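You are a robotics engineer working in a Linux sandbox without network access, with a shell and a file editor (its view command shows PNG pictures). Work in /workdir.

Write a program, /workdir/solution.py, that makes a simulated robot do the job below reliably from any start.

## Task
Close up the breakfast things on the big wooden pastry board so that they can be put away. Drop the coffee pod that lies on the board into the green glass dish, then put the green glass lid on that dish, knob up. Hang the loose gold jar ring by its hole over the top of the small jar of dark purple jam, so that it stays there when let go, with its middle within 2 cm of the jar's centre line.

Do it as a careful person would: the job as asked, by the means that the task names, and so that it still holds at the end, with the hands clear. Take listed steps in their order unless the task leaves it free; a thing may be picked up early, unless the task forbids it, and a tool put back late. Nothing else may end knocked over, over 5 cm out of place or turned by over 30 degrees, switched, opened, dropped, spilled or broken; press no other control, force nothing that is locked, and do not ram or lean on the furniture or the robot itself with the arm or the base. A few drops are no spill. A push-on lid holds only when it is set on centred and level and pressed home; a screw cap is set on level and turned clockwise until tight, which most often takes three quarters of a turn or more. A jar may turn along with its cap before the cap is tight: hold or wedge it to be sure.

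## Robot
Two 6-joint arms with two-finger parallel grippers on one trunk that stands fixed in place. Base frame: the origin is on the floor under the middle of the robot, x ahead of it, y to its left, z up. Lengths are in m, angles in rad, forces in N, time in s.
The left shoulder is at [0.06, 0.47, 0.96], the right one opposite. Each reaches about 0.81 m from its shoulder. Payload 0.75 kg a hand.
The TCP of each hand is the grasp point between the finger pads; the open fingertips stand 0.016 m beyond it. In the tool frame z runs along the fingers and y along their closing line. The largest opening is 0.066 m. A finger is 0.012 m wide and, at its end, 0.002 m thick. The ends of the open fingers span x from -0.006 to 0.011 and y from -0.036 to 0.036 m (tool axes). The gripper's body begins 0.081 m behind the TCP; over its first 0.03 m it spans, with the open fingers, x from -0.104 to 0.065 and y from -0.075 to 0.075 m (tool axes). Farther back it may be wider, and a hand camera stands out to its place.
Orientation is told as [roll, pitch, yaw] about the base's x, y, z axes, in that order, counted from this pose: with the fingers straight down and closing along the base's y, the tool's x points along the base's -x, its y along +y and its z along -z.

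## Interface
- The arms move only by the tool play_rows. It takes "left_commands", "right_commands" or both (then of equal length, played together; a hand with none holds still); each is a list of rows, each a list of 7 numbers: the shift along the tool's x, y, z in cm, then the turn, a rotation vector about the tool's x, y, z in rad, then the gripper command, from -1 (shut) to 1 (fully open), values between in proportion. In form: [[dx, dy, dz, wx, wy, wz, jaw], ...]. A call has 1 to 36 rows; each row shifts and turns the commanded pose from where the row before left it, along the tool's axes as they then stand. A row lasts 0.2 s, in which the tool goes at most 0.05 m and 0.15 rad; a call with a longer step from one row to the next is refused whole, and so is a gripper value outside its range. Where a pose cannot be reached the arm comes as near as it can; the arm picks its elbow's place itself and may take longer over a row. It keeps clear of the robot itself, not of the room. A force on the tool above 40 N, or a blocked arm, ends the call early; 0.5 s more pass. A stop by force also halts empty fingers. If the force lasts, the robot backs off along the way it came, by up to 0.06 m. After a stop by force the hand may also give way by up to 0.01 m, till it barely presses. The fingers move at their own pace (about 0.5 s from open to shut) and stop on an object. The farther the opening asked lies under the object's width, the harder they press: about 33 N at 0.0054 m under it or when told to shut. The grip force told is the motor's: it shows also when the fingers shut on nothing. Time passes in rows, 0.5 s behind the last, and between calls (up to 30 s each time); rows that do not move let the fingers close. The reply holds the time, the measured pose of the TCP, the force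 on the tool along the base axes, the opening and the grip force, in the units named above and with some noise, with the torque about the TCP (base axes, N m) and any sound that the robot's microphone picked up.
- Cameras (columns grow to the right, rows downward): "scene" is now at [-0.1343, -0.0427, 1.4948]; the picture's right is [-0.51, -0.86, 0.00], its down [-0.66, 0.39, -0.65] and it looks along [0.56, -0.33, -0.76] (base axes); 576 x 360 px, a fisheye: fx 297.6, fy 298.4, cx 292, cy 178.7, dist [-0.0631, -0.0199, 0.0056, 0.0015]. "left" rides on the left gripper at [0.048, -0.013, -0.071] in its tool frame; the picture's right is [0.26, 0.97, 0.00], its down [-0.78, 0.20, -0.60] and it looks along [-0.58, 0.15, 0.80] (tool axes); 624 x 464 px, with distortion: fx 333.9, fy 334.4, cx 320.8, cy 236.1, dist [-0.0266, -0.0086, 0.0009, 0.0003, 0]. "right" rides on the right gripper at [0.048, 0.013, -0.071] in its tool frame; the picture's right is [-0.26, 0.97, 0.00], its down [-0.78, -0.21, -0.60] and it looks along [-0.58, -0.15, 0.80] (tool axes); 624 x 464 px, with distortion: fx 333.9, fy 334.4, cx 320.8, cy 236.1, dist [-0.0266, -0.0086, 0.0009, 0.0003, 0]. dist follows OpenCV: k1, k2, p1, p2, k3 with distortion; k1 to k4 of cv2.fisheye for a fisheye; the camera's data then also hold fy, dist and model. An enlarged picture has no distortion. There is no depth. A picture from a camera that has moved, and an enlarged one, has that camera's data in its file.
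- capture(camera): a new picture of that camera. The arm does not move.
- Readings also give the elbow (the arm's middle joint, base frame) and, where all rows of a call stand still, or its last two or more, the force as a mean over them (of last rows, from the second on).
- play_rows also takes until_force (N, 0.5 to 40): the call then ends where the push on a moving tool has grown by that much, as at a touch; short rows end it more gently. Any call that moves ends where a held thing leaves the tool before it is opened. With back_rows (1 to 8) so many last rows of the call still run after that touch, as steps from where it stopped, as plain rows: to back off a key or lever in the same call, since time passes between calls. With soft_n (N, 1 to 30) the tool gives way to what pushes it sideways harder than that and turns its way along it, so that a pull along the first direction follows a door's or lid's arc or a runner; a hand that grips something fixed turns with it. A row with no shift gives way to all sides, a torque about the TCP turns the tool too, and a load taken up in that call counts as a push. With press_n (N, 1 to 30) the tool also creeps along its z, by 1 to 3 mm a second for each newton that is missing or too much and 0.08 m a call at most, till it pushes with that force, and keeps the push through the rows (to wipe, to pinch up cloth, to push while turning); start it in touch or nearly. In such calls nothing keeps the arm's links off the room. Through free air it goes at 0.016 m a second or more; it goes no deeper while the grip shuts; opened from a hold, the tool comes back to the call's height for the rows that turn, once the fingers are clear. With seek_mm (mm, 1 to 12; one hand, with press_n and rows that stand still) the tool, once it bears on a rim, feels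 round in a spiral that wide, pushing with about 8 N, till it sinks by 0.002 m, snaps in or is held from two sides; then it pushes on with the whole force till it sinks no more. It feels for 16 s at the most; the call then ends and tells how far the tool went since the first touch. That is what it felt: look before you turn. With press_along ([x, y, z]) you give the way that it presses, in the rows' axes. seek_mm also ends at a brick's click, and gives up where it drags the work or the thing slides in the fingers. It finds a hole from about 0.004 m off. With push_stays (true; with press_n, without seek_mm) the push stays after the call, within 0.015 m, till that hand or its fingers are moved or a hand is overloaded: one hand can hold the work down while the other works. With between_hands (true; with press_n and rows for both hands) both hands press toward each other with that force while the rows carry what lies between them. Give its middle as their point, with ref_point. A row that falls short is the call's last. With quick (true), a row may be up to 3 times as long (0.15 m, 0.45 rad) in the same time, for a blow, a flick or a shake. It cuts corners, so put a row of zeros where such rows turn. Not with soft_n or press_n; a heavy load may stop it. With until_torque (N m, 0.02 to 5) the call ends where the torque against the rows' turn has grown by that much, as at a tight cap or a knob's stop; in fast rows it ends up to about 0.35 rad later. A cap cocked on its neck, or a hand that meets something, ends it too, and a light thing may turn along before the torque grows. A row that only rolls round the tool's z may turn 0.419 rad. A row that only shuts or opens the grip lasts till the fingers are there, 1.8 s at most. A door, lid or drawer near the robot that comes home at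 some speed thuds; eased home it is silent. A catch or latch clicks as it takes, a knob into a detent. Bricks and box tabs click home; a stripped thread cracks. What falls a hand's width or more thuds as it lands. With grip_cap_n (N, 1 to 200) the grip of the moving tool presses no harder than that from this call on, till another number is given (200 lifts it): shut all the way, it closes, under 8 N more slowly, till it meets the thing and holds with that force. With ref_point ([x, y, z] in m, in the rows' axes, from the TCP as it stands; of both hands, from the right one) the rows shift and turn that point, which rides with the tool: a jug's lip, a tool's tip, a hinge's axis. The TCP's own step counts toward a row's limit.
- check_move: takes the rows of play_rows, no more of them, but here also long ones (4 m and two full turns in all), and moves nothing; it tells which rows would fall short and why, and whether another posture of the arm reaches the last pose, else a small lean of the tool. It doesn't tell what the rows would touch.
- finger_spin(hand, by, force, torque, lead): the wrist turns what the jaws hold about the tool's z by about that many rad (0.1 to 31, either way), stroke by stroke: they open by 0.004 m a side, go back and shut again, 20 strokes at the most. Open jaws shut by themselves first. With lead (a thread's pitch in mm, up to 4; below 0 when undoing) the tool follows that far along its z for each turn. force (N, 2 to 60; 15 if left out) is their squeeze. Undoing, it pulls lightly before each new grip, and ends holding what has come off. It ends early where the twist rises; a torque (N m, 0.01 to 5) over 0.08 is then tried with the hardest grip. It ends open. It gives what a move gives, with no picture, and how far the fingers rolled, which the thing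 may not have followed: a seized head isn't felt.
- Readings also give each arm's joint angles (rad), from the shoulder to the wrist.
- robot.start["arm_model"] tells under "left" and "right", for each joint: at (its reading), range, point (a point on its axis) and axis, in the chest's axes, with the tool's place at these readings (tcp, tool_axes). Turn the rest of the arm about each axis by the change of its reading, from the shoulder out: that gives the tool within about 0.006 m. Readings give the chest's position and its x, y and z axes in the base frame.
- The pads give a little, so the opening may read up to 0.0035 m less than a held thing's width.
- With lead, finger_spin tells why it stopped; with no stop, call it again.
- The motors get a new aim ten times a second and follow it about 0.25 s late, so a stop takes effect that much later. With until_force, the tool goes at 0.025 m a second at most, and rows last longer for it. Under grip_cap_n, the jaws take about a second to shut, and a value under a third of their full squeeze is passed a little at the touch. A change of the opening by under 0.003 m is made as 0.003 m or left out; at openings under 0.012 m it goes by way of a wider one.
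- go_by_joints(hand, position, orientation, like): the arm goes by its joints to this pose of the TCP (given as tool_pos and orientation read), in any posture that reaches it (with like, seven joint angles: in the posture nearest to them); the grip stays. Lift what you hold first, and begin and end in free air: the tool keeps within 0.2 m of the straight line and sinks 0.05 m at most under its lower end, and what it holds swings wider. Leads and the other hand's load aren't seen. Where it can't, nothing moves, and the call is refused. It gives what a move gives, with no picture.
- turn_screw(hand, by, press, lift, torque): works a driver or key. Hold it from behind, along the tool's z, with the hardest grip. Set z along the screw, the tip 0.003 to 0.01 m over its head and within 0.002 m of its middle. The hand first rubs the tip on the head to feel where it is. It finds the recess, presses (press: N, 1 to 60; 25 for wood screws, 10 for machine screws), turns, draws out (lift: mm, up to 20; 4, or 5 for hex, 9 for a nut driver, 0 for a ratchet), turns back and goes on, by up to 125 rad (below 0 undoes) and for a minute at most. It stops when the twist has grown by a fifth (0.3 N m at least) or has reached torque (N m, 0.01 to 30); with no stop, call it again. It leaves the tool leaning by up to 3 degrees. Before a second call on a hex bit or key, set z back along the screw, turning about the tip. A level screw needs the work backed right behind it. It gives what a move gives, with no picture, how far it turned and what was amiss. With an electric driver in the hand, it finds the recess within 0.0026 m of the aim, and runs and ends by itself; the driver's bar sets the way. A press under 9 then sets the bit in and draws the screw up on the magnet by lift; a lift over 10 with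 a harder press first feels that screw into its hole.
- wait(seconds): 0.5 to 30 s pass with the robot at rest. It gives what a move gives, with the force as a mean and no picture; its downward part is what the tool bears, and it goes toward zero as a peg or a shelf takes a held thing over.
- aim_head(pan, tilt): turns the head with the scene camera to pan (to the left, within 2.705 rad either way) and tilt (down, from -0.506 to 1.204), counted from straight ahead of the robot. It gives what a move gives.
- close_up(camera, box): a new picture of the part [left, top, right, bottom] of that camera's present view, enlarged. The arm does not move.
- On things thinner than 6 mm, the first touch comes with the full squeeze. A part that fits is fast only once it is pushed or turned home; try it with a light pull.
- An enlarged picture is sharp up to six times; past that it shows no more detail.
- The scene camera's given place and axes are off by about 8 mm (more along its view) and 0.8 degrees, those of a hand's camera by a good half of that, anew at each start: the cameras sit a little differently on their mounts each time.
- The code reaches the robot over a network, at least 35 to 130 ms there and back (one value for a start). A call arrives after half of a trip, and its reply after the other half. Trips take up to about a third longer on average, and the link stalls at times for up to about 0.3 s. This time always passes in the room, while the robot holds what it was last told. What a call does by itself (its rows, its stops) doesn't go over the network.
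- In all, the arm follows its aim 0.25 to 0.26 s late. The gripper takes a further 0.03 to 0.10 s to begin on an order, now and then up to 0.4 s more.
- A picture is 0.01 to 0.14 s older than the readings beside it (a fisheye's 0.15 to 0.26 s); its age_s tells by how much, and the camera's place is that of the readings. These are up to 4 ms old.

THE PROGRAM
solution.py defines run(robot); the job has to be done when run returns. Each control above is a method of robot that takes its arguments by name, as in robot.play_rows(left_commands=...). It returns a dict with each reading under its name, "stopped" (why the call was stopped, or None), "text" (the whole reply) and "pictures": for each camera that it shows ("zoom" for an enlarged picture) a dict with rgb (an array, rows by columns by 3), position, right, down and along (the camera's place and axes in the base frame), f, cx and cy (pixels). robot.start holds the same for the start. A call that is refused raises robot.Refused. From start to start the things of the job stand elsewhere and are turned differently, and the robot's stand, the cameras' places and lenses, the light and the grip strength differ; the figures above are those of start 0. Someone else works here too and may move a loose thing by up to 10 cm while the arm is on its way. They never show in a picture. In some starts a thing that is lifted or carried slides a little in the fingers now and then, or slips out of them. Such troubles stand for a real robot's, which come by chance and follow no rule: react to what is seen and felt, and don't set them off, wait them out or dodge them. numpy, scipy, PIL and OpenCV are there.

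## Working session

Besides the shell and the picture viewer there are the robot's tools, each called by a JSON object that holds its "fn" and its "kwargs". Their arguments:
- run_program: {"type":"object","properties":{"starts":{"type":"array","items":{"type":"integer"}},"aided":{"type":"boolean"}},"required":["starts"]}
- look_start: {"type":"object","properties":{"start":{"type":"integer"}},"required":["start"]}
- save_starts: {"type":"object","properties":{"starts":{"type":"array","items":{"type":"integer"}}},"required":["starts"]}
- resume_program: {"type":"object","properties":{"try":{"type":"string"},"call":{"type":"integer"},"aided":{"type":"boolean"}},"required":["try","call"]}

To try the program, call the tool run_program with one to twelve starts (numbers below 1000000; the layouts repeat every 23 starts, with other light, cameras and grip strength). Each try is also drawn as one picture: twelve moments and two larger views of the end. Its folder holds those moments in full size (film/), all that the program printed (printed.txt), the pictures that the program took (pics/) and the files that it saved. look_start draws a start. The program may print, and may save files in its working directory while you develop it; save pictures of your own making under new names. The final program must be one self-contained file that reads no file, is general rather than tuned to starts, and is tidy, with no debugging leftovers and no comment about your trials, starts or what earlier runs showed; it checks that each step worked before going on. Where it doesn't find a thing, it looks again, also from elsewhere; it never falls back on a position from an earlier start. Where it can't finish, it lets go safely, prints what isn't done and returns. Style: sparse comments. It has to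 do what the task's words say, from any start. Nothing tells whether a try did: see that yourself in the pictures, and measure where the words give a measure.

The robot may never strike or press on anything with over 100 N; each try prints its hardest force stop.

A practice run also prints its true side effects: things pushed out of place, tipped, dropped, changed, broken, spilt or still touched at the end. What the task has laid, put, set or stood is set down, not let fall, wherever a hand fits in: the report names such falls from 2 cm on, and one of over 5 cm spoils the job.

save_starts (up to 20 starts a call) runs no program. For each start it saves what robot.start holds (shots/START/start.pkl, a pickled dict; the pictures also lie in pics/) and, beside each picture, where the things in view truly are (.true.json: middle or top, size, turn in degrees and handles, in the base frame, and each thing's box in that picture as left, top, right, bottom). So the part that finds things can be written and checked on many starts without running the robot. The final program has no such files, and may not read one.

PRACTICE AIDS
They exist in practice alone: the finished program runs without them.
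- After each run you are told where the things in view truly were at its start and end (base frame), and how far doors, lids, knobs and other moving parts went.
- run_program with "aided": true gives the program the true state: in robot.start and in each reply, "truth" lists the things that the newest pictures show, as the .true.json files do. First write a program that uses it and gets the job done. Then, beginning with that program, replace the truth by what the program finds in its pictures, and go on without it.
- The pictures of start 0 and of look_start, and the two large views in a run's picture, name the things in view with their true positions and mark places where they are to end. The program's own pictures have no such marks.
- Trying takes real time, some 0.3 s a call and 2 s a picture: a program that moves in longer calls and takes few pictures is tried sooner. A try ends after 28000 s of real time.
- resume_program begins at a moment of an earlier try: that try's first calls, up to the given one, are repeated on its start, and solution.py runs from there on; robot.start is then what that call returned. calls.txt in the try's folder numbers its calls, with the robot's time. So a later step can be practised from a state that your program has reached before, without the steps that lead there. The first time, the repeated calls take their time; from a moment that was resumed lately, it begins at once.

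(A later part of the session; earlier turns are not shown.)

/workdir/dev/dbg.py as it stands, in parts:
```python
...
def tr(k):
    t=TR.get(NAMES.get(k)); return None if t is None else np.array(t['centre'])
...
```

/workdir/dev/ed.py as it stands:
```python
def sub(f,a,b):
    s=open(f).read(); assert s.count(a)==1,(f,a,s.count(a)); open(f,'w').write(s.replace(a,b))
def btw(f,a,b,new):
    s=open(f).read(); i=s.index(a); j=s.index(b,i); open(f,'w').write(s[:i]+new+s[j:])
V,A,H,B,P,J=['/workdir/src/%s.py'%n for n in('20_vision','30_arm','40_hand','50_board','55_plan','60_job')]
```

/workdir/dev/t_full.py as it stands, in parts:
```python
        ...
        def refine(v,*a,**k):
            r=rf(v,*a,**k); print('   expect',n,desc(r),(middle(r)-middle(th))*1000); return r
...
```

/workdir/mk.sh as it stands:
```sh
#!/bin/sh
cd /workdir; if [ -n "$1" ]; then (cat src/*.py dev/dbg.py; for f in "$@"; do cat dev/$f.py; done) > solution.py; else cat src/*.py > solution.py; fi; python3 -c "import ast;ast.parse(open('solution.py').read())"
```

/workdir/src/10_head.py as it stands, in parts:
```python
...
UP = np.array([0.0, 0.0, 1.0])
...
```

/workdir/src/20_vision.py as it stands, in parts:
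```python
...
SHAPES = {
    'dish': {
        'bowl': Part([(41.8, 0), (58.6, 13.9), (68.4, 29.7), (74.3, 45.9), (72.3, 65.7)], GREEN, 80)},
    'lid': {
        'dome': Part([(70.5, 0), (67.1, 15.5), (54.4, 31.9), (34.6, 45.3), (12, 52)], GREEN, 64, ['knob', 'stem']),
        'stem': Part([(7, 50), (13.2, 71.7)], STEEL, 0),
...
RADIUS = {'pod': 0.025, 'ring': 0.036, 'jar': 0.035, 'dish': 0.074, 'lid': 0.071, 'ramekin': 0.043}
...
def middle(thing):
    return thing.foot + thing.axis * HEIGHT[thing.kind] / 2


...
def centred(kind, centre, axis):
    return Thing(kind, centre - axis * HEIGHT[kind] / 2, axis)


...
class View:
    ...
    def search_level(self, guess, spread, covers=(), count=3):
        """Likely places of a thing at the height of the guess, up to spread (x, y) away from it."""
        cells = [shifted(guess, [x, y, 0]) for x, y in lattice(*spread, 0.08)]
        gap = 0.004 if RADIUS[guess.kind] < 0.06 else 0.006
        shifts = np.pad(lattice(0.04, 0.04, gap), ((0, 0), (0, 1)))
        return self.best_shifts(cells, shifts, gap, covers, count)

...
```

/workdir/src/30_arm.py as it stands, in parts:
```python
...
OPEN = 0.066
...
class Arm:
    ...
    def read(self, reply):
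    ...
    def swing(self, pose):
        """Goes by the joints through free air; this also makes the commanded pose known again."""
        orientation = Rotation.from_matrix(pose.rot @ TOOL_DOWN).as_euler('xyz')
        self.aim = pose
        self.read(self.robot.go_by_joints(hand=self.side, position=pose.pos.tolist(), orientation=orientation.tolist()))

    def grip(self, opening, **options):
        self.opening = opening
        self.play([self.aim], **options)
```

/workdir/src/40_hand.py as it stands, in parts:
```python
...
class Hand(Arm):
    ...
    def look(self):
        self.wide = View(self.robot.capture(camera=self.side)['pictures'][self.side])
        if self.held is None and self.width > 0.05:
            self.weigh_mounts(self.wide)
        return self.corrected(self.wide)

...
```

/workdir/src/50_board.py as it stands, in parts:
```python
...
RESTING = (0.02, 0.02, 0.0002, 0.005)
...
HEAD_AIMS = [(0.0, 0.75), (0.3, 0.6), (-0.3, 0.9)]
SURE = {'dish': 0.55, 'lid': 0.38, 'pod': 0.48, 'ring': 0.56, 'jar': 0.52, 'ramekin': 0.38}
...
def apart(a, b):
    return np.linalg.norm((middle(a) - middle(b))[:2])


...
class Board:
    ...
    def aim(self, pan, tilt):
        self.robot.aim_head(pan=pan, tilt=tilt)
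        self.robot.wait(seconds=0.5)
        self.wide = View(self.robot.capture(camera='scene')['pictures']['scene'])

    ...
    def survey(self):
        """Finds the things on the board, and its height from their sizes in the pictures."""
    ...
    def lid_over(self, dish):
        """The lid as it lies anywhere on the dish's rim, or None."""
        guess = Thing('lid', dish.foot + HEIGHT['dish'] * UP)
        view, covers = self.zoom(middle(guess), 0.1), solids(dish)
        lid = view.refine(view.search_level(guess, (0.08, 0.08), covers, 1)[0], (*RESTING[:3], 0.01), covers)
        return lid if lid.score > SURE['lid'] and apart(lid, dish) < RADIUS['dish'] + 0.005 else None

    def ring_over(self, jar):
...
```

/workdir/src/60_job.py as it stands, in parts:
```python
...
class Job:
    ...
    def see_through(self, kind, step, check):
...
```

```bash
cd /workdir && cat src/60_job.py
```

```text
ATTEMPTS = 6
SEATINGS = 4
LID_SAG = 0.002
HOLE = 0.031
MOST_DIP = 0.011
SEATED = -0.0025
HOOKED = -0.005


def dip(axis):
    """How far the low side of the ring's hole lies under its middle."""
    return HOLE * np.linalg.norm(axis[:2])


class Job:
    def __init__(self, robot):
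        self.robot = robot
        self.board = Board(robot)
        self.hands = [Hand(robot, 'left'), Hand(robot, 'right')]
        self.placed = set()
        self.origin = None
        self.lid_slack = 0.004

    def prepare(self):
        for hand in self.hands:
            hand.swing(hand.home)
            hand.grip(OPEN)
            hand.look()
        for pan, tilt in HEAD_AIMS:
            self.board.aim(pan, tilt)
            self.board.survey()
            if len(self.board.things) == len(SHAPES):
                break

    def need(self, *kinds):
        """Finds some things, and sees whether the others that are loose on the board have been moved."""
        for kind in self.board.things.keys() - self.placed - set(kinds):
            self.board.find(kind, self.board)
        for kind in kinds:
            found = self.board.find(kind, self.board) or any(self.look_out(hand, kind) for hand in self.hands)
            if not (found or kind == 'ring' and self.board.find(kind, self.board, on_edge=True)):
                raise Setback(f'the {kind} was not found')
        return [self.board.things[kind] for kind in kinds]

    def look_out(self, hand, kind):
        """Looks for a thing from the side of the board, with a hand's camera."""
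        marks = [self.board.things[k] for k in ('jar', 'lid', 'dish') if k != kind and k in self.board.things]
        spot = marks[0].foot if marks else WORKSPACE
        place = np.array([min(spot[0] - 0.1, 0.5), spot[1] + 0.3 * np.sign(hand.shoulder[1]), 1.17])
        hand.glide([within_reach(hand, Pose(place, facing(0.65, bearing(place, spot))))], 0.03)
        hand.look()
        for mark in marks:
            if self.tried(self.align, hand, mark):
                break
        found = self.board.find(kind, hand)
        hand.glide([hand.home], 0.03)
        if found:
            self.board.follow(kind, [])
        return found

    def travel(self, hand, goal):
        """Goes up, across and down, as low as is clear of the things."""
        cloud = np.vstack([hand.cloud(hand.width)] + (solids(hand.held) if hand.held else []))
        start, goal = hand.pose, within_reach(hand, goal)
        for height in np.arange(min(start.pos[2], goal.pos[2]), 1.25, 0.01):
            ends = [within_reach(hand, raised(p, max(0, height - p.pos[2]))) for p in (start, goal)]
            if all(min(self.board.gaps(placed(cloud, p) - hand.bias).values()) > 0.015
                   for p in between(*ends, 0.015)):
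                break
        hand.doubt = hand.doubt + np.eye(3) * min(0.03 * np.linalg.norm(goal.pos - start.pos), 0.008) ** 2
        hand.glide(ends, 0.025)
        hand.settle(goal, 0.003)

    def retreat(self, hand):
        """Puts back what a hand has lifted, lets go and takes the hand home."""
        if hand.holds() and hand.held.kind not in self.board.things:
            self.travel(hand, raised(self.origin, 0.015))
            self.set_down(hand, self.origin, 0.003)
        if hand.held:
            self.let_go(hand)
        hand.glide([backed(raised(hand.pose, 0.025), 0.025)], 0.006)
        hand.glide([within_reach(hand, raised(hand.pose, hand.home.pos[2] - hand.pose.pos[2])), hand.home], 0.03)
        hand.swing(hand.home)
        hand.grip(OPEN)

    def sight(self, hand, guess, spread):
        """Finds a thing with the hand's camera and ties the hand's frame to it."""
        view = hand.look()
        thing = view.track(guess, spread, (0.015, 0.015, 0.015, 0.04 if spread > 0.02 else 0.01), hand.finger_covers())
        if thing.score < 0.75 * SURE[guess.kind]:
            raise Setback(f'the {guess.kind} is not where it was')
        if guess.axis[2] > 0.99:
            thing = hand.straighten(thing)
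        hand.tie(middle(thing) - middle(self.board.things[thing.kind]), middle(thing) - view.eye, 0.002)
        return thing

    def pick(self, thing, goal, hover, stiffness):
        """Takes up a thing so that it can be brought to a goal, and gives the hand."""
        grip = GRIPS[thing.kind]
        hand, rot, side = choose_grasp(self.board, self.hands, thing, goal, hover, stiffness)
        self.travel(hand, moved(backed(grasp_pose(thing, rot, side), 0.075), hand.bias))
        self.board.expect(thing.kind, hand.scene_covers())
        thing = self.sight(hand, shifted(thing, hand.bias), 0.03)
        hand.grip(grip.opening)
        for distance in (0.04, 0.015):
            hand.settle(backed(grasp_pose(thing, rot, side), distance), 0.002)
            thing = self.sight(hand, thing, 0.009)
        hand.settle(grasp_pose(thing, rot, side))
        hand.held = in_tool(thing, hand.pose)
        hand.grip(0.0, grip_cap_n=grip.force)
        if grip.aside and hand.width > 0.0035:
            # The thin wall sits askew between the pads; a little farther back it turns flat against them.
            hand.grip(grip.opening)
            thing = shifted(thing, -0.01 * ahead(rot))
            hand.settle(grasp_pose(thing, rot, side))
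            hand.grip(0.0)
        hand.held, self.origin = in_tool(thing, hand.pose), hand.pose
        if not hand.holds():
            raise Setback(f'the fingers missed the {thing.kind}')
        taken = self.board.things.pop(thing.kind)
        nearest = min(self.board.things.values(), key=lambda t: apart(t, taken) - RADIUS[t.kind])
        overlap = RADIUS[nearest.kind] + RADIUS[taken.kind] - apart(nearest, taken)
        away = np.clip(overlap + 0.01, 0.005, 0.04) * unit((taken.foot - nearest.foot) * [1, 1, 0])
        on_board = middle(taken)[2] < self.board.level + HEIGHT[taken.kind]
        hand.glide([moved(hand.pose, 0.02 * UP + on_board * away)], 0.005)
        self.check_hold(hand)
        return hand

    def check_hold(self, hand):
        """Makes sure that the load is still in the fingers, and notes how it sits there."""
        load = hand.load()
        if not hand.holds():
            raise Setback(f'the {load.kind} slipped out of the fingers')
        covers = hand.finger_covers() + self.board.lookalikes(load, hand.bias)
        seen = hand.look().track(load, 0.009, (0.005, 0.005, 0.005, 0.1), covers)
        if seen.score > 0.75 * SURE[load.kind]:
            hand.held = in_tool(seen, hand.pose)
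        if hand.overhang() > HEIGHT[load.kind] - 0.0045:
            raise Setback(f'the {load.kind} has slid to the ends of the fingers')

    def take_post(self, hand, thing):
        self.travel(hand, choose_post(self.board, hand, thing))
        hand.look()

    def align(self, hand, thing):
        """Ties the hand's frame to the top of a thing that it has looked at from afar."""
        hand.far_bias, lean = hand.bias, hand.lean
        view = hand.zoom(top(thing), 0.16)
        covers = self.board.hiding(thing, view.eye)
        shifts = lattice(0.05, 0.05, 0.002) @ across(unit(top(thing) - view.eye))
        hand.far_bias = hand.bias + view.best_shifts([thing], shifts, 0.003, covers, 1)[0].foot - thing.foot
        for _ in range(2):
            seen = hand.zoom(top(thing), 0.1).track(thing, 0.006, (0.015, 0.015, 0.015, 0.04), covers)
            if seen.score < 0.85 * SURE[thing.kind]:
                hand.far_bias, hand.lean = hand.bias, lean
                raise Setback(f'the {thing.kind} cannot be seen from the side')
            hand.far_bias = top(hand.straighten(shifted(seen, hand.far_bias))) - top(thing)

    def spot_load(self, hand, cameras, spread, pressed=False):
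        """Ties the hand's frame to the scene camera's by the load, and gives the load as the cameras see it."""
        hand.doubt, axis = hand.doubt + np.eye(3) * (spread / 2) ** 2, 0.1 * hand.load().axis
        for camera in cameras:
            guess = shifted(hand.load(), -hand.bias)
            view = camera.zoom(middle(guess), 0.1)
            distance = np.linalg.norm(middle(guess) - view.eye)
            covers = [c for c in hand.scene_covers() if np.linalg.norm(c - view.eye, axis=1).min() < distance]
            if guess.kind == 'ring':
                covers += self.board.hiding(guess, view.eye, 'jar') + self.board.lookalikes(guess)
            give = (spread, spread, spread, 0.07)
            seen = view.track(guess, spread, give, covers)
            if pressed:
                # What bears on a rim may be cocked in the fingers, and lie higher than the hand's place suggests.
                leaning = [centred(guess.kind, middle(guess) + 0.003 * UP, unit(guess.axis + [*lean, 0]))
                           for lean in 0.15 * CIRCLE[::5]]
                cocked = max((view.refine(g, give, covers) for g in leaning), key=lambda fit: fit.score)
                if cocked.score > max(seen.score, 0.6) + 0.03:
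                    seen = cocked
            if seen.score > 0.85 * SURE[guess.kind]:
                hand.tie(middle(hand.load()) - middle(seen), middle(seen) - view.eye, 0.0025 / seen.score ** 2)
                axis = axis + (seen.score / 0.75) ** 6 * seen.axis
        return centred(hand.held.kind, middle(hand.load()) - hand.bias, unit(axis))

    def bring(self, hand, target, spots, stiffness, hover, without=()):
        """Carries the load to just above the best of some spots on a target, and gives the pose that puts it there."""
        for _ in range(3):
            held = hand.held
            spot, rot = choose_delivery(self.board, hand, held, spots, stiffness, hover, without)
            self.travel(hand, bringing(held, spot + hand.bias + hover * UP, rot))
            self.check_hold(hand)
            if held.axis @ hand.held.axis > np.cos(0.07):
                break
        self.spot_load(hand, [self.board], 0.015)
        self.board.expect(target, hand.laden_covers())
        return bringing(hand.held, spot + hand.bias, rot)

    def set_down(self, hand, pose, press):
        hand.settle(raised(pose, 0.007))
        hand.glide([raised(pose, -press)], 0.003, learn=False)

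    def let_go(self, hand):
        kind, hand.held = hand.held.kind, None
        hand.grip(GRIPS[kind].release, grip_cap_n=200)

    def pod_into_dish(self):
        dish, pod = self.need('dish', 'pod')
        lowest = dish.foot + (0.012 + HEIGHT['pod'] / 2) * UP
        stiffness = 20 * (pod.axis[2] > 0.9)
        hand = self.pick(pod, lowest + 0.035 * UP, 0, stiffness)
        back = unit((hand.shoulder - dish.foot) * [1, 1, 0])
        spots = [(250 * drop + 30 * near, lowest + drop * UP + near * back)
                 for drop in np.arange(10) * 0.004 for near in (0, 0.012, 0.024)]
        hand.settle(self.bring(hand, 'dish', spots, stiffness, 0.04), 0.003)
        self.let_go(hand)

    def lid_onto_dish(self):
        dish, lid = self.need('dish', 'lid')
        spot = top(dish) + [LID_SAG, 0, HEIGHT['lid'] / 2]
        hand = self.pick(lid, spot, 0.015, 300)
        self.set_down(hand, self.bring(hand, 'dish', [(0, spot)], 300, 0.02), 0.007)
        self.let_go(hand)

    def ring_onto_jar(self):
        """The ring's hole barely takes the jar's top, so the free hand watches from the side as well."""
        jar, ring = self.need('jar', 'ring')
        if abs(ring.axis[2]) < 0.5:
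            return self.lay_flat(ring)
        spot = top(jar) + HEIGHT['ring'] / 2 * UP
        hand = self.pick(ring, spot, 0.04, 150)
        free = next(other for other in self.hands if other is not hand)
        posted = self.tried(self.take_post, free, jar)
        self.board.expect('jar', hand.laden_covers())
        cameras = [self.board, free] if posted and self.tried(self.align, free, jar) else [self.board]
        slant = dip(self.bring(hand, 'jar', [(0, spot)], 300, 0.035, ['jar']).rot @ hand.held.axis)
        if slant > MOST_DIP:
            raise Setback('the ring cannot be held level over the jar')
        for tries_left in reversed(range(SEATINGS)):
            lowest, highest = self.seat(hand, top(jar), cameras)
            will_do = lowest < HOOKED and (slant > MOST_DIP / 2 or not tries_left)
            if highest < SEATED or will_do or self.jar_follows(hand, 0.012 - lowest):
                return self.leave_ring(hand, aslant=highest >= SEATED)
            self.check_hold(hand)
            jar = self.board.follow('jar', hand.laden_covers())
        raise Setback('the ring does not go over the jar')

    def lay_flat(self, ring):
        hand, (start, end) = choose_nudge(self.board, self.hands, ring)
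        self.travel(hand, moved(backed(raised(start, 0.015), 0.06), hand.bias))
        self.sight(hand, shifted(ring, hand.bias), 0.03)
        hand.grip(0.0)
        hand.settle(moved(raised(start, 0.02), hand.bias), 0.002)
        hand.glide([moved(pose, hand.bias) for pose in (start, end)], 0.003, learn=False)
        del self.board.things['ring']

    def seat(self, hand, spot, cameras):
        """Hooks the ring's near side on the jar and levels it, and gives the span of its rim's heights over the jar."""
        def at(fore, left, height, tilt):
            forth, side = ahead(level), np.cross(UP, ahead(level))
            rot = turn(-tilt * side) @ level
            return Pose(spot + hand.bias + fore * forth + left * side + height * UP - rot @ hand.held.foot, rot)

        def span():
            ring = self.spot_load(hand, cameras, 0.005, pressed=True)
            return (ring.foot - spot)[2] + np.array([-1, 1]) * dip(ring.axis)

        for hover, spread in ((0.01, 0.012), (0.003, 0.005)):
            level, least = hand.level(self.spot_load(hand, cameras, spread)), 0
            while np.linalg.norm(hand.wrist(at(0, 0, 0, least))) > REACH + 0.007 and HOLE * least < MOST_DIP:
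                least += 0.01
            hook = max(least, 0.12)
            hand.settle(at(-0.006, 0, hover + HOLE * hook, hook), 0.0025)
        for _ in range(3):
            hand.glide([at(-0.006, 0, 0, hook)], 0.0015, fine=True)
            if (hand.load().foot - hand.bias - spot)[2] < 0.0015:
                break
        hand.glide([at(0.002, 0, -0.001, hook), at(0.003, 0, -0.004, hook)], 0.001, learn=False, fine=True)
        depth = np.clip(hand.overhang() - 0.001, 0.004, 0.006)
        hand.glide(between(hand.pose, at(0.004, 0, -depth, least), 0.0015, 0.012), learn=False)
        for width in (0.002, 0.0035):
            if span()[1] < SEATED - 0.001:
                break
            hand.glide([at(0, width * way, -depth, least) for way in (1, -1, 1, -1, 0)], 0.0015, learn=False, fine=True)
        hand.relax()
        return span()

    def jar_follows(self, hand, height):
        """Raises the hand and tells whether the jar is caught and comes up too; if so, it is set down again."""
        start = hand.pose
        hand.glide([raised(start, height)], 0.003, learn=False)
        caught = self.board.lifted('jar', hand.pose.pos - start.pos, hand.laden_covers())
        if caught:
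            hand.glide([raised(start, -0.002)], 0.002, learn=False)
        return caught

    def leave_ring(self, hand, aslant):
        """Rocking frees a finger that is pinched between ring and jar, but may flip off a ring that hangs aslant."""
        self.let_go(hand)
        if aslant and not self.jar_follows(hand, 0.015):
            return
        pos, rot = hand.pose
        hand.glide([Pose(pos + 0.001 * i * UP, turn(0.12 * way * rot[:, 1]) @ rot)
                    for i, way in enumerate([1, -1, 1, -1, 1, -1, 0], 1)], 0.004, learn=False)

    def pod_is_in(self):
        return self.board.pod_share(*self.need('dish')) > 0.06

    def lid_is_on(self):
        """A lid that sits off centre is set on anew, with a little more slack each time."""
        self.lid_slack = min(self.lid_slack + 0.002, 0.012)
        dish = self.board.things['dish']
        lid = self.board.lid_over(dish)
        if lid:
            self.board.things['lid'] = lid
        return bool(lid) and apart(lid, dish) < self.lid_slack and lid.axis[2] > np.cos(0.12)

    def ring_is_on(self):
        jar = self.board.follow('jar', [])
        ring = self.board.ring_over(jar)
        return bool(ring) and apart(ring, jar) < 0.02

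    def tried(self, action, *arguments):
        """Does an action or a check and tells whether it went well; a setback is printed."""
        try:
            return action(*arguments) in (None, True)
        except (Setback, self.robot.Refused) as setback:
            print(f'Setback: {setback}')
            return False

    def see_through(self, kind, step, check):
        if kind in self.placed and self.tried(check):
            return True
        self.placed.discard(kind)
        for _ in range(ATTEMPTS):
            self.tried(step)
            for hand in self.hands:
                for _ in range(3):
                    if np.linalg.norm(hand.pose.pos - hand.home.pos) > 0.04:
                        self.tried(self.retreat, hand)
            if self.tried(check):
                self.placed |= {kind, 'dish'} if kind == 'lid' else {kind}
                return True
        return False


def run(robot):
    job = Job(robot)
    pod = 'pod', job.pod_into_dish, job.pod_is_in
    lid = 'lid', job.lid_onto_dish, job.lid_is_on
    ring = 'ring', job.ring_onto_jar, job.ring_is_on
    job.tried(job.prepare)
    # The lid is checked once more at the end, since the work on the ring is done right beside it.
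    for step in (pod, lid, ring, lid):
        if not job.see_through(*step):
            break
    undone = [step.__name__.replace('_', ' ') for kind, step, _ in (pod, lid, ring) if kind not in job.placed]
    print('Not done: ' + ', '.join(undone) if undone else 'Done.')
```

```bash
cd /workdir && cat src/10_head.py src/20_vision.py
```

```text
from collections import namedtuple
from itertools import product

import cv2
import numpy as np
from scipy.spatial.transform import Rotation

UP = np.array([0.0, 0.0, 1.0])


def unit(v):
    return v / np.linalg.norm(v, axis=-1, keepdims=True)


def turn(vector):
    return Rotation.from_rotvec(vector).as_matrix()


def rotvec(matrix):
    return Rotation.from_matrix(matrix).as_rotvec()


def across(axis):
    """Two unit vectors square to an axis."""
    first = unit(np.cross(axis, np.eye(3)[np.argmin(np.abs(axis))]))
    return np.array([first, np.cross(axis, first)])


def lattice(half_x, half_y, step):
    nx, ny = round(half_x / step), round(half_y / step)
    return step * np.array([(i, j) for i in range(-nx, nx + 1) for j in range(-ny, ny + 1)], float)


# Contrast of a part against its surround, as weights on (green - red, blue - green, brightness).
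GOLD, GREEN, WHITE = np.array([-1.5, -3, 0]), np.array([1.5, -0.3, -1.3]), np.array([3, 3, 0])
RED, DARK, SILVER, STEEL, BRIGHT = np.array([[-3, 0.3, 0], [0, 0, -1.5], [0, 3, 0], [1, 2.5, -0.6], [0.5, 0, 1]])

Part = namedtuple('Part', 'profile contrast samples behind through side', defaults=((), (), 0))

# Profiles are (radius, height above the foot) in mm. Parts with a side show only from above (1) or below (-1).
SHAPES = {
    'dish': {
        'bowl': Part([(41.8, 0), (58.6, 13.9), (68.4, 29.7), (74.3, 45.9), (72.3, 65.7)], GREEN, 80)},
    'lid': {
        'dome': Part([(70.5, 0), (67.1, 15.5), (54.4, 31.9), (34.6, 45.3), (12, 52)], GREEN, 64, ['knob', 'stem']),
        'stem': Part([(7, 50), (13.2, 71.7)], STEEL, 0),
        'knob': Part([(13.2, 71.7), (10.8, 82.2), (0.2, 98)], STEEL, 48)},
    'pod': {
        'flange': Part([(23, 39), (25.2, 43.5)], WHITE, 24, side=-1),
        'label': Part([(18.4, 44.3)], -RED, 24, side=1),
        'print': Part([(24.1, 43.7)], RED, 24, side=1),
        'body': Part([(17.2, 0), (18.4, 2), (21.8, 40)], WHITE, 48, behind=['flange'])},
    'ring': {
        'wall': Part([(35.6, 0), (35.6, 14), (29, 16)], GOLD, 56),
        'top': Part([(28.9, 16)], -GOLD, 40, through=['bottom']),
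        'bottom': Part([(33.8, 1.6)], -GOLD, 40, through=['top'])},
    'jar': {
        'band': Part([(30.5, 76.3), (30.6, 89.3), (29.6, 92)], GOLD, 56),
        'disc': Part([(24.8, 90.9)], SILVER, 32),
        'jam': Part([(29, 1.4), (31.1, 52.3)], DARK, 32, behind=['band'])},
    'ramekin': {
        'wall': Part([(36.6, 0), (42.5, 45.2)], RED, 48),
        'inside': Part([(40.1, 44.6)], -RED, 40)},
}
RADIUS = {'pod': 0.025, 'ring': 0.036, 'jar': 0.035, 'dish': 0.074, 'lid': 0.071, 'ramekin': 0.043}
HEIGHT = {'pod': 0.044, 'ring': 0.016, 'jar': 0.092, 'dish': 0.066, 'lid': 0.098, 'ramekin': 0.046}
CIRCLE = np.array([[np.cos(a), np.sin(a)] for a in np.arange(40) * np.pi / 20])

Edges = namedtuple('Edges', 'points normals contrast')
Thing = namedtuple('Thing', 'kind foot axis score flipped', defaults=(UP, 0.0, False))


def middle(thing):
    return thing.foot + thing.axis * HEIGHT[thing.kind] / 2


def top(thing):
    return thing.foot + thing.axis * HEIGHT[thing.kind]


def shifted(thing, shift):
    return thing._replace(foot=thing.foot + shift)


def centred(kind, centre, axis):
    return Thing(kind, centre - axis * HEIGHT[kind] / 2, axis)


def solid(thing, name):
    profile = np.array(SHAPES[thing.kind][name].profile) / 1000
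    base, axis = (top(thing), -thing.axis) if thing.flipped else (thing.foot, thing.axis)
    return (base + profile[:, :1, None] * (CIRCLE @ across(axis)) + profile[:, 1:, None] * axis).reshape(-1, 3)


def solids(thing):
    return [solid(thing, name) for name in SHAPES[thing.kind]]


class Sight:
    """Outlines of convex clouds of points, as seen from an eye that looks at a spot."""

    def __init__(self, eye, spot):
        self.eye, self.along = eye, unit(spot - eye)
        self.plane = across(self.along)

    def flat(self, points):
        return (points - self.eye) @ self.plane.T / np.maximum((points - self.eye) @ self.along, 0.005)[:, None]

    def border(self, cloud):
        order = cv2.convexHull(np.float32(1000 * self.flat(cloud)), returnPoints=False)[:, 0]
        return cloud[np.append(order, order[0])]

    def within(self, points, border):
        corners = self.flat(border)
        edge, offset = np.diff(corners, axis=0), self.flat(points)[:, None] - corners[:-1]
        return np.all(edge[:, 0] * offset[..., 1] >= edge[:, 1] * offset[..., 0], axis=1)

    def edges(self, border, count, contrast):
        arc = np.append(0, np.cumsum(np.linalg.norm(np.diff(self.flat(border), axis=0), axis=1)))
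        at = np.linspace(0, arc[-1], 2 * count + 1)[1::2]
        points = np.stack([np.interp(at, arc, border[:, i]) for i in range(3)], 1)
        normals = unit(np.cross(np.diff(border, axis=0)[np.searchsorted(arc, at) - 1], points - self.eye))
        return np.hstack([points, normals, np.tile(contrast, (count, 1))])


def outline(thing, eye, covers=()):
    """The edges that a thing shows to an eye; covers are convex clouds of points in front of it."""
    sight = Sight(eye, middle(thing))
    borders = {name: sight.border(solid(thing, name)) for name in SHAPES[thing.kind]}
    covers = [sight.border(cover) for cover in covers]
    elevation = unit(eye - top(thing)) @ thing.axis
    rows = []
    for name, part in SHAPES[thing.kind].items():
        turned_away = part.side and part.side * elevation < 0.15
        edges = sight.edges(borders[name], 0 if turned_away else part.samples, part.contrast)
        for other in [borders[n] for n in part.behind] + covers:
            edges = edges[~sight.within(edges[:, :3], other)]
        for other in part.through:
            edges = edges[sight.within(edges[:, :3], borders[other])]
        if part.contrast is STEEL:
            # Steel is darker than the board, but brighter than the room that is behind it in a level view.
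            edges[(unit(edges[:, :3] - eye)[:, 2] > -0.1) & (edges[:, 5] > -0.5), 6:] = BRIGHT
        rows.append(edges)
    return Edges(*np.split(np.vstack(rows), 3, axis=1))


def support(votes):
    """The mean vote of some edges, marked down where they are few."""
    return votes.sum(-1) / max(votes.shape[-1], 30)


class View:
    def __init__(self, picture):
        self.rgb = picture['rgb']
        self.eye = np.array(picture['position'], float)
        self.axes = Rotation.from_matrix([picture[k] for k in ('right', 'down', 'along')]).as_matrix()
        self.focal = np.array([picture['f'], picture.get('fy', picture['f'])])
        self.centre = np.array([picture['cx'], picture['cy']])
        self.dist = picture.get('dist')
        self.fisheye = picture.get('model') == 'fisheye'
        self.layers = {}

    def project(self, points):
        local = (points - self.eye) @ self.axes.T
        xy = local[..., :2] / np.maximum(local[..., 2:], 1e-3)
        r2 = xy[..., :1] ** 2 + xy[..., 1:] ** 2 + 1e-12
        if self.fisheye:
            angle = np.arctan(np.sqrt(r2))
            xy = xy * angle * np.polyval([*self.dist[::-1], 1], angle ** 2) / np.sqrt(r2)
        elif self.dist is not None:
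            k1, k2, p1, p2, k3 = self.dist
            skew = np.array([p2, p1])
            xy = xy * (np.polyval([k3, k2, k1, 1], np.minimum(r2, 3)) + 2 * (xy @ skew)[..., None]) + r2 * skew
        return xy * self.focal + self.centre

    def shows(self, points, margin=3):
        pixels = self.project(points)
        return np.all((pixels > margin) & (pixels < np.array(self.rgb.shape[1::-1]) - margin), axis=-1)

    def box(self, spot, radius):
        """The square part of the picture around a spot."""
        size = np.array(self.rgb.shape[1::-1])
        side = int(np.clip(2 * radius * self.focal[0] / np.linalg.norm(spot - self.eye), 96, size.min()))
        corner = np.clip(self.project(spot) - side / 2, 0, size - side).astype(int).tolist()
        return corner + [c + side for c in corner]

    def sample(self, points, blur):
        """Colour at a grid of 3D points, smoothed by about blur metres; NaN outside the picture."""
        distance = np.linalg.norm(points[len(points) // 2].mean(0) - self.eye)
        level = int(np.clip(np.round(2 * np.log2(blur * self.focal[0] / distance)), 0, 7))
        if level not in self.layers:
            r, g, b = cv2.split(np.log(cv2.GaussianBlur(np.float32(self.rgb), (0, 0), 0.7) + 10))
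            self.layers[level] = cv2.GaussianBlur(cv2.merge([g - r, b - g, g]), (0, 0), 0.7 * 2 ** (level / 2))
        pixels = np.float32(self.project(points))
        return cv2.remap(self.layers[level], pixels, None, cv2.INTER_LINEAR, borderValue=(np.nan,) * 3)

    def contrasts(self, edges, shifts, gap):
        """For each shift of the edges, the colour inside each of them less that outside."""
        inner, outer = (self.sample(edges.points + side * gap * edges.normals + shifts[:, None], 0.7 * gap)
                        for side in (-1, 1))
        return np.nan_to_num(inner - outer)

    def agreement(self, edges, shifts, gap):
        if not len(edges.points):
            return np.zeros(len(shifts))
        return support(np.tanh(np.einsum('sec,ec->se', self.contrasts(edges, shifts, gap), edges.contrast)))

    def offsets(self, edges, reach):
        """How far out along its normal each edge lies in the picture, and how clear it is."""
        steps = np.linspace(-1.25, 1.25, 31) * reach
        colours = self.sample(edges.points[:, None] + steps[:, None] * edges.normals[:, None], reach / 8)
        line = np.einsum('esc,ec->es', colours, edges.contrast)
        drop = np.maximum(np.nan_to_num(line[:, :-6] - line[:, 6:]), 0)
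        steps = steps[3:-3]
        best = np.argmax(drop * np.exp(-(steps / reach) ** 2), axis=1)
        peak = drop ** 3 * (np.abs(np.arange(len(steps)) - best[:, None]) <= 4) + 1e-9
        return peak @ steps / peak.sum(1), np.tanh(2 * drop[np.arange(len(best)), best])

    def adjust(self, edges, pivot, reach, give, so_far):
        """The small shift and turn that lay the edges on those in the picture, and the share that then fit."""
        offset, clear = self.offsets(edges, reach)
        jacobian = np.hstack([edges.normals, np.cross(edges.points - pivot, edges.normals)])
        prior = np.diag((0.001 / np.array([*give, give[3], give[3]])) ** 2)
        step = np.zeros(6)
        for scale in (1.0, 0.5, 0.3, 0.3):
            weighted = jacobian.T * clear / (1 + ((offset - jacobian @ step) / (scale * reach)) ** 2) ** 2
            step = np.linalg.solve(weighted @ jacobian + prior, weighted @ offset - prior @ so_far)
        return step, support(clear / (1 + ((offset - jacobian @ step) / (0.6 * reach)) ** 2))

    def refine(self, thing, give, covers=(), reaches=(6, 4, 3, 2, 2)):
        """Fits a thing's outline; give tells how far off (x, y, z, lean) the guess may be."""
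        total = np.zeros(6)
        for reach in reaches:
            edges = outline(thing, self.eye, covers)
            shown = self.shows(edges.points)
            if shown.sum() < 12:
                return thing._replace(score=0.0)
            pivot, reach = middle(thing), max(reach, 4 * (thing.kind == 'dish'))
            step, score = self.adjust(Edges(*(e[shown] for e in edges)), pivot, reach / 1000, give, total)
            total += step
            lean = turn(step[3:])
            foot = pivot + step[:3] + lean @ (thing.foot - pivot)
            thing = thing._replace(foot=foot, axis=lean @ thing.axis, score=score)
        return thing

    def best_shifts(self, guesses, shifts, gap, covers, count):
        """The best few distinct ones of all guesses under all shifts."""
        scores = np.array([self.agreement(outline(g, self.eye, covers), shifts, gap) for g in guesses])
        feet = np.array([g.foot for g in guesses])[:, None] + shifts
        rays = unit(feet - self.eye) * np.linalg.norm(feet.mean((0, 1)) - self.eye)
        best = []
        for _ in range(count):
            i = np.unravel_index(np.argmax(scores), scores.shape)
            best.append(guesses[i[0]]._replace(foot=feet[i], score=scores[i]))
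            scores[np.linalg.norm(rays - rays[i], axis=-1) < 0.6 * RADIUS[guesses[0].kind]] = -1
        return best

    def search_level(self, guess, spread, covers=(), count=3):
        """Likely places of a thing at the height of the guess, up to spread (x, y) away from it."""
        cells = [shifted(guess, [x, y, 0]) for x, y in lattice(*spread, 0.08)]
        gap = 0.004 if RADIUS[guess.kind] < 0.06 else 0.006
        shifts = np.pad(lattice(0.04, 0.04, gap), ((0, 0), (0, 1)))
        return self.best_shifts(cells, shifts, gap, covers, count)

    def track(self, guess, spread, give, covers=()):
        """Finds a thing within spread of the guess. A wide search in a level view allows for roll as well."""
        sight = unit(middle(guess) - self.eye)
        distance = np.linalg.norm(middle(guess) - self.eye)
        depths = np.unique(lattice(spread, 0, 0.08 * distance)[:, 0])
        guesses = [shifted(guess, d * sight) for d in depths]
        if spread > 0.02 and sight[2] > -0.35:
            guesses += [centred(g.kind, middle(g), turn(r * sight) @ g.axis) for g in guesses for r in (-0.08, 0.08)]
        found = self.best_shifts(guesses, lattice(spread, spread, 0.003) @ across(sight), 0.003, covers, 2)
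        fits = [self.refine(f, give, covers) for f in [guess] + found] + [self.refine(guess, give, covers, (2, 2, 2))]
        return max(fits, key=lambda f: f.score - 0.1 * np.linalg.norm(f.foot - guess.foot) / spread)
```

```bash
cd /workdir && python3 - <<'EOF'
exec(open('/workdir/dev/ed.py').read())
sub(B,'''        """The lid as it lies anywhere on the dish's rim, or None."""
''','''        """The lid as it lies anywhere on the dish's rim, or None. One that is off centre has to fit better."""
''')
sub(B,'''        lid = view.refine(view.search_level(guess, (0.08, 0.08), covers, 1)[0], (*RESTING[:3], 0.01), covers)
        return lid if lid.score > SURE['lid'] and apart(lid, dish) < RADIUS['dish'] + 0.005 else None
''','''        guesses = [view.search_level(guess, (spread, spread), covers, 1)[0] for spread in (0, 0.08)]
        lid = max((view.refine(g, (*RESTING[:3], 0.01), covers) for g in guesses), key=lambda fit: fit.score)
        offset = apart(lid, dish)
        return lid if offset < RADIUS['dish'] + 0.005 and lid.score > SURE['lid'] + min(5 * offset, 0.12) else None
''')
EOF
cat dev/t_lidonly.py; echo ----; cat dev/t_full.py; echo ----; cat dev/t_only.py; echo ---; cat dev/dbg.py; ./mk.sh; sed -n 70,100p runs/108_start237/calls.txt | cut -c1-150; cat runs/108_start237/printed.txt
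```

```text
def _run(robot):
    job = Job(robot); b=job.board; b.aim(*HEAD_AIMS[0])
    for hand in job.hands:
        hand.swing(hand.home); hand.grip(OPEN); hand.look()
    keep={'pod':SHAPES.pop('pod')}
    b.survey(); SHAPES.update(keep); job.placed|={'pod'}
    print('Done' if job.see_through('lid', job.lid_onto_dish, job.lid_is_on) else 'Not done')
ATTEMPTS=3
----
import sys
_run=run
def wrap(cls,name,after):
    f=getattr(cls,name)
    def g(self,*a,**k):
        r=f(self,*a,**k); after(self,r,*a); return r
    setattr(cls,name,g)
def instrument(out):
    S={}
    def say(*a):
        for f in (out,sys.stdout): print(*a,file=f)
    lg=Job.let_go; pk=Job.pick; tri=Job.tried; ex=Board.expect
    def let_go(self,hand):
        k=hand.held.kind; to={'pod':'dish','lid':'dish','ring':'jar'}[k]
        if TR:
            self.board.zoom(middle(hand.load())-hand.bias,0.1); S[k]=f"{k} {ang(hand.pose.rot).round()} {((tr(k)-tr(to))*1000).round()} {TR[NAMES[k]]['tilt']}"
        print('LETGO',NCALL[0],k,S.get(k),hand.width); lg(self,hand)
    def pick(self,thing,*a):
        print('PICK',thing.kind,NCALL[0]); hand=pk(self,thing,*a); print('  w',hand.side,ang(hand.pose.rot),hand.width,'held',middle(hand.held)*1000,'bias',hand.bias*1000,'lean',rotvec(hand.lean)*57.3); return hand
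    def tried(self,action,*args):
        def a():
            try: return action(*args)
            except (Setback,self.robot.Refused) as e: print('SB',NCALL[0],str(e)[:110],file=out); raise
        return tri(self,a)
    Job.let_go=let_go; Job.pick=pick; Job.tried=tried
    def res(k,to,extra):
        if k!='ring': return
        s=f"{S.pop(k,k)} -> {((tr(k)-tr(to))*1000).round()} {TR[NAMES[k]]['tilt']}" if TR else k
        print(s,'|',extra)
    wrap(Board,'pod_share',lambda s,r,d: res('pod','dish',f'{r:.2f}'))
    def rel(r,d): return r and f"{((middle(r)-middle(d))*1000).round()} {np.arccos(r.axis[2])*57.3:.0f} {r.score:.2f}"
    wrap(Board,'lid_over',lambda s,r,d: res('lid','dish',rel(r,d)))
    wrap(Board,'ring_over',lambda s,r,d: say('END',TR and f"{((tr('ring')-tr('jar'))*1000).round()} {TR['jar ring']['tilt']}",'|',rel(r,d)))
    def hk(s,r,h,*a):
        A=np.array([ahead(h.pose.rot),np.cross(UP,ahead(h.pose.rot)),UP])
        t=TR and '%d,%d,%d|%d'%(*(A@((tr('ring')-tr('jar'))*1000-[1,0,54])).round(),TR['jar ring']['tilt'])
        print(t,'h %.0f,%.0f'%tuple(r*1000),'t%.0f b%.2f'%(ang(h.pose.rot)[0],h.joints[4]),end='; ',file=out)
    wrap(Job,'seat',hk)
    def ch(s,r,h):
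        if h.held.kind=='ring': print('o%.1f'%(1000*h.overhang()),end=' ',file=out)
    wrap(Job,'check_hold',ch)
    def fd(s,r,k,cam,*_):
        if k=='ring' and (not r or cam is not s or s.things[k].flipped or s.things[k].axis[2]<0.99):
            t=s.things.get(k); print('FIND',getattr(cam,'side','scene'),r and f"{((middle(t)-middle(s.things['jar']))*1000).round()} {np.arccos(t.axis[2])*57.3:.0f} {t.flipped} {t.score:.2f}",tr(k) is not None and f"{((tr(k)-tr('jar'))*1000).round()} {TR['jar ring']['tilt']}",file=out)
    wrap(Board,'find',fd)
    def sv(s,r):
        global VERB; VERB=True
        for t in s.things.values(): print(desc(t))
    wrap(Board,'survey',sv)
    def expect(self,kind,covers):
        th=self.things[kind]; rf=View.refine; n=len(outline(th,self.wide.eye,covers).points)
        def refine(v,*a,**k):
            r=rf(v,*a,**k); print('   expect',n,desc(r),(middle(r)-middle(th))*1000); return r
        View.refine=refine
        try: ex(self,kind,covers)
        finally: View.refine=rf
    Board.expect=expect
    trc=Arm.trace
    def trace(s,p,stride,learn,fine):
        j=s.joints; trc(s,p,stride,learn,fine)
        if s.held and s.held.kind=='ring': print('     glide',NCALL[0],difference(p[-1],s.pose)[:3]*1000,'dj',(s.joints-j)[1:5]*1000,'lead',s.present_lead()[1:5]*1000,'L',s.leads(s.pose)[:,1:3].T.ravel()*1000,'el %.2f'%s.joints[2])
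    Arm.trace=trace
    zm=Board.zoom
    def zoom(self,spot,radius):
        v=zm(self,spot,radius); ZOOMS.append(dict(call=NCALL[0],rgb=v.rgb,pic={k:x for k,x in v.__dict__.items() if k not in('layers','rgb')},things={k:tuple(t) for k,t in self.things.items()},level=self.level,truth=dict(TR))); return v
    Board.zoom=zoom
ZOOMS=[]
def run(robot):
    global VERB
    out=sys.stdout; sys.stdout=open('log.txt','w'); VERB=False
    instrument(out)
    try: _run(Spy(robot))
    finally:
        dump(); sys.stdout.close(); sys.stdout=out; print(open('log.txt').read().splitlines()[-1])
----
def _run(robot):
    job = Job(robot); b=job.board; b.aim(*HEAD_AIMS[0])
    for hand in job.hands:
        hand.swing(hand.home); hand.grip(OPEN); hand.look()
    on=tr('lid')[2]>1.02
    keep={k:SHAPES.pop(k) for k in (('pod',) if on else ())}
    if on:
        b.things['dish']=centred('dish',tr('dish')-[0.006,0.002,0.005],UP); b.things['lid']=centred('lid',tr('lid')-[0.006,0.002,0.005],UP)
    b.survey(); SHAPES.update(keep)
    if on: job.placed|={'lid','dish'}
    print('Done' if job.see_through('ring', job.ring_onto_jar, job.ring_is_on) else 'Not done')
ATTEMPTS=2
---
np.set_printoptions(precision=1,suppress=True,linewidth=200)
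NAMES={'pod':'coffee pod','ring':'jar ring','jar':'preserve jar','dish':'candy dish','lid':'candy dish lid'}
TR={}; REC=[]; NCALL=[0]
class Spy:
    def __init__(s,r): s._r=r; s.start=r.start; s.Refused=r.Refused
    def __getattr__(s,n):
        f=getattr(s._r,n)
        def g(**kw):
            NCALL[0]+=1; r=f(**kw)
            for t in r.get('truth') or []: TR[t['name']]=t
            for sd in('left','right'):
                if sd+'_commands' in kw and np.linalg.norm(r[sd+'_force'])>28: print('      F',NCALL[0],sd,r[sd+'_force'],r[sd+'_tool_pos'],r[sd+'_orientation'],r[sd+'_joint angles'])
            if r.get('stopped'): print('  !!',NCALL[0],n,r['stopped'][:90])
            return r
        return g
def tr(k):
    t=TR.get(NAMES.get(k)); return None if t is None else np.array(t['centre'])
def desc(t): return f"{t.kind} mid={middle(t)*1000} ax={t.axis[:2]*57.3} sc={t.score:.2f}"+('' if tr(t.kind) is None else f" err={(middle(t)-tr(t.kind))*1000} ttilt={TR[NAMES[t.kind]]['tilt']}")
def ang(R): return np.array([np.arccos(-R[2,2]),np.arctan2(R[1,2],R[0,2])])*57.3
_track=View.track
def track(self,guess,spread,give,covers=()):
    t=_track(self,guess,spread,give,covers)
    REC.append(dict(rgb=self.rgb,pic={k:v for k,v in self.__dict__.items() if k not in('layers','rgb')},guess=tuple(guess),found=tuple(t),covers=list(covers),spread=spread,give=give,truth=TR.get(NAMES.get(t.kind))))
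    if VERB: print('   ',len(REC)-1,'hand ' if self.dist is not None else 'scene',desc(t),'d',(middle(t)-middle(guess))*1000)
    return t
View.track=track; VERB=True
def dump():
    import pickle; pickle.dump(REC,open('rec.pkl','wb'))
70 58.5 s play_rows
71 60.2 s play_rows
72 60.3 s capture
73 63.6 s play_rows
74 64.6 s play_rows
75 67.0 s play_rows
76 70.7 s play_rows
77 71.5 s go_by_joints
78 72.5 s play_rows
79 72.5 s close_up
80 72.6 s close_up
81 72.7 s close_up
82 72.7 s close_up
83 72.8 s close_up
84 72.9 s close_up
85 73.2 s close_up
86 77.4 s play_rows
87 78.4 s play_rows
88 78.4 s close_up
89 78.5 s capture
90 81.2 s play_rows
91 85.4 s play_rows
92 86.1 s go_by_joints
93 86.9 s play_rows
94 86.9 s close_up
95 87.0 s close_up
96 87.1 s close_up
97 87.2 s close_up
98 87.3 s close_up
99 87.4 s close_up
100 91.6 s play_rows
Setback: the right arm was stopped: stopped in row 11 (right hand): the held thing left the tool; the commanded pose is now the measured one
Setback: the lid is not where it was
Setback: the lid is not where it was
Setback: the lid is not where it was
Setback: the lid is not where it was
Setback: the lid is not where it was
Not done: lid onto dish, ring onto jar
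```

```bash
cd /workdir && cat > dev/t_lidrim.py <<'EOF'
def _run(robot):
    job = Job(robot); b=job.board; b.aim(*HEAD_AIMS[0])
    for hand in job.hands:
        hand.swing(hand.home); hand.grip(OPEN); hand.look()
    keep={k:SHAPES.pop(k) for k in ('pod','lid')}
    b.survey(); SHAPES.update(keep); job.placed|={'pod','lid'}
    if 'dish' not in b.things:
        b.things['dish']=centred('dish',tr('dish')+middle(b.things['jar'])-tr('jar'),UP); print('dish from truth')
    print('Done' if job.see_through('lid', job.lid_onto_dish, job.lid_is_on) else 'Not done')
ATTEMPTS=3
EOF
./mk.sh t_full t_lidrim && echo ok
```

```text
ok
```

{"fn": "resume_program", "kwargs": {"try": "108_start237", "call": 78, "aided": true}}

```text
start 237: the program ran to its end; ended at 120 s after 58 calls; force stops 0; side effects: none; picture: runs/109_start237/film.png
truly, at the start (base frame, m): coffee pod middle [0.394, 0.135, 0.956], turned 0.0 degrees; candy dish middle [0.414, -0.085, 0.967], turned 0.0 degrees; candy dish lid middle [0.414, -0.235, 0.983], turned 0.0 degrees; jar ring middle [0.396, 0.04, 0.942], turned 0.0 degrees; preserve jar middle [0.489, 0.03, 0.98], turned 0.0 degrees; ramekin middle [0.484, 0.145, 0.957], turned 0.0 degrees
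truly, at the end (base frame, m): candy dish middle [0.414, -0.085, 0.967], turned 0.0 degrees; candy dish lid middle [0.416, -0.084, 1.049], turned 52.0 degrees; jar ring middle [0.396, 0.04, 0.942], turned 0.0 degrees; preserve jar middle [0.489, 0.03, 0.98], turned 0.0 degrees; ramekin middle [0.484, 0.145, 0.957], turned 0.0 degrees
truly, parts that move: island top drawer slides from 0 (shut) to 410 (open) mm: 0 at the start, 0 to 0 on the way, 0 at the end
Done
```

```bash
cd /workdir && ./mk.sh && awk 'length>120' solution.py | wc -l && cp solution.py bak/solution_110.py && rm -rf bak/src_110 && cp -r src bak/src_110 && python3 -m pyflakes solution.py 2>&1 | head; grep -n "open(\|truth\|pickle" solution.py; wc -l solution.py
```

```text
0
python3.13: No module named pyflakes
1283 solution.py
```

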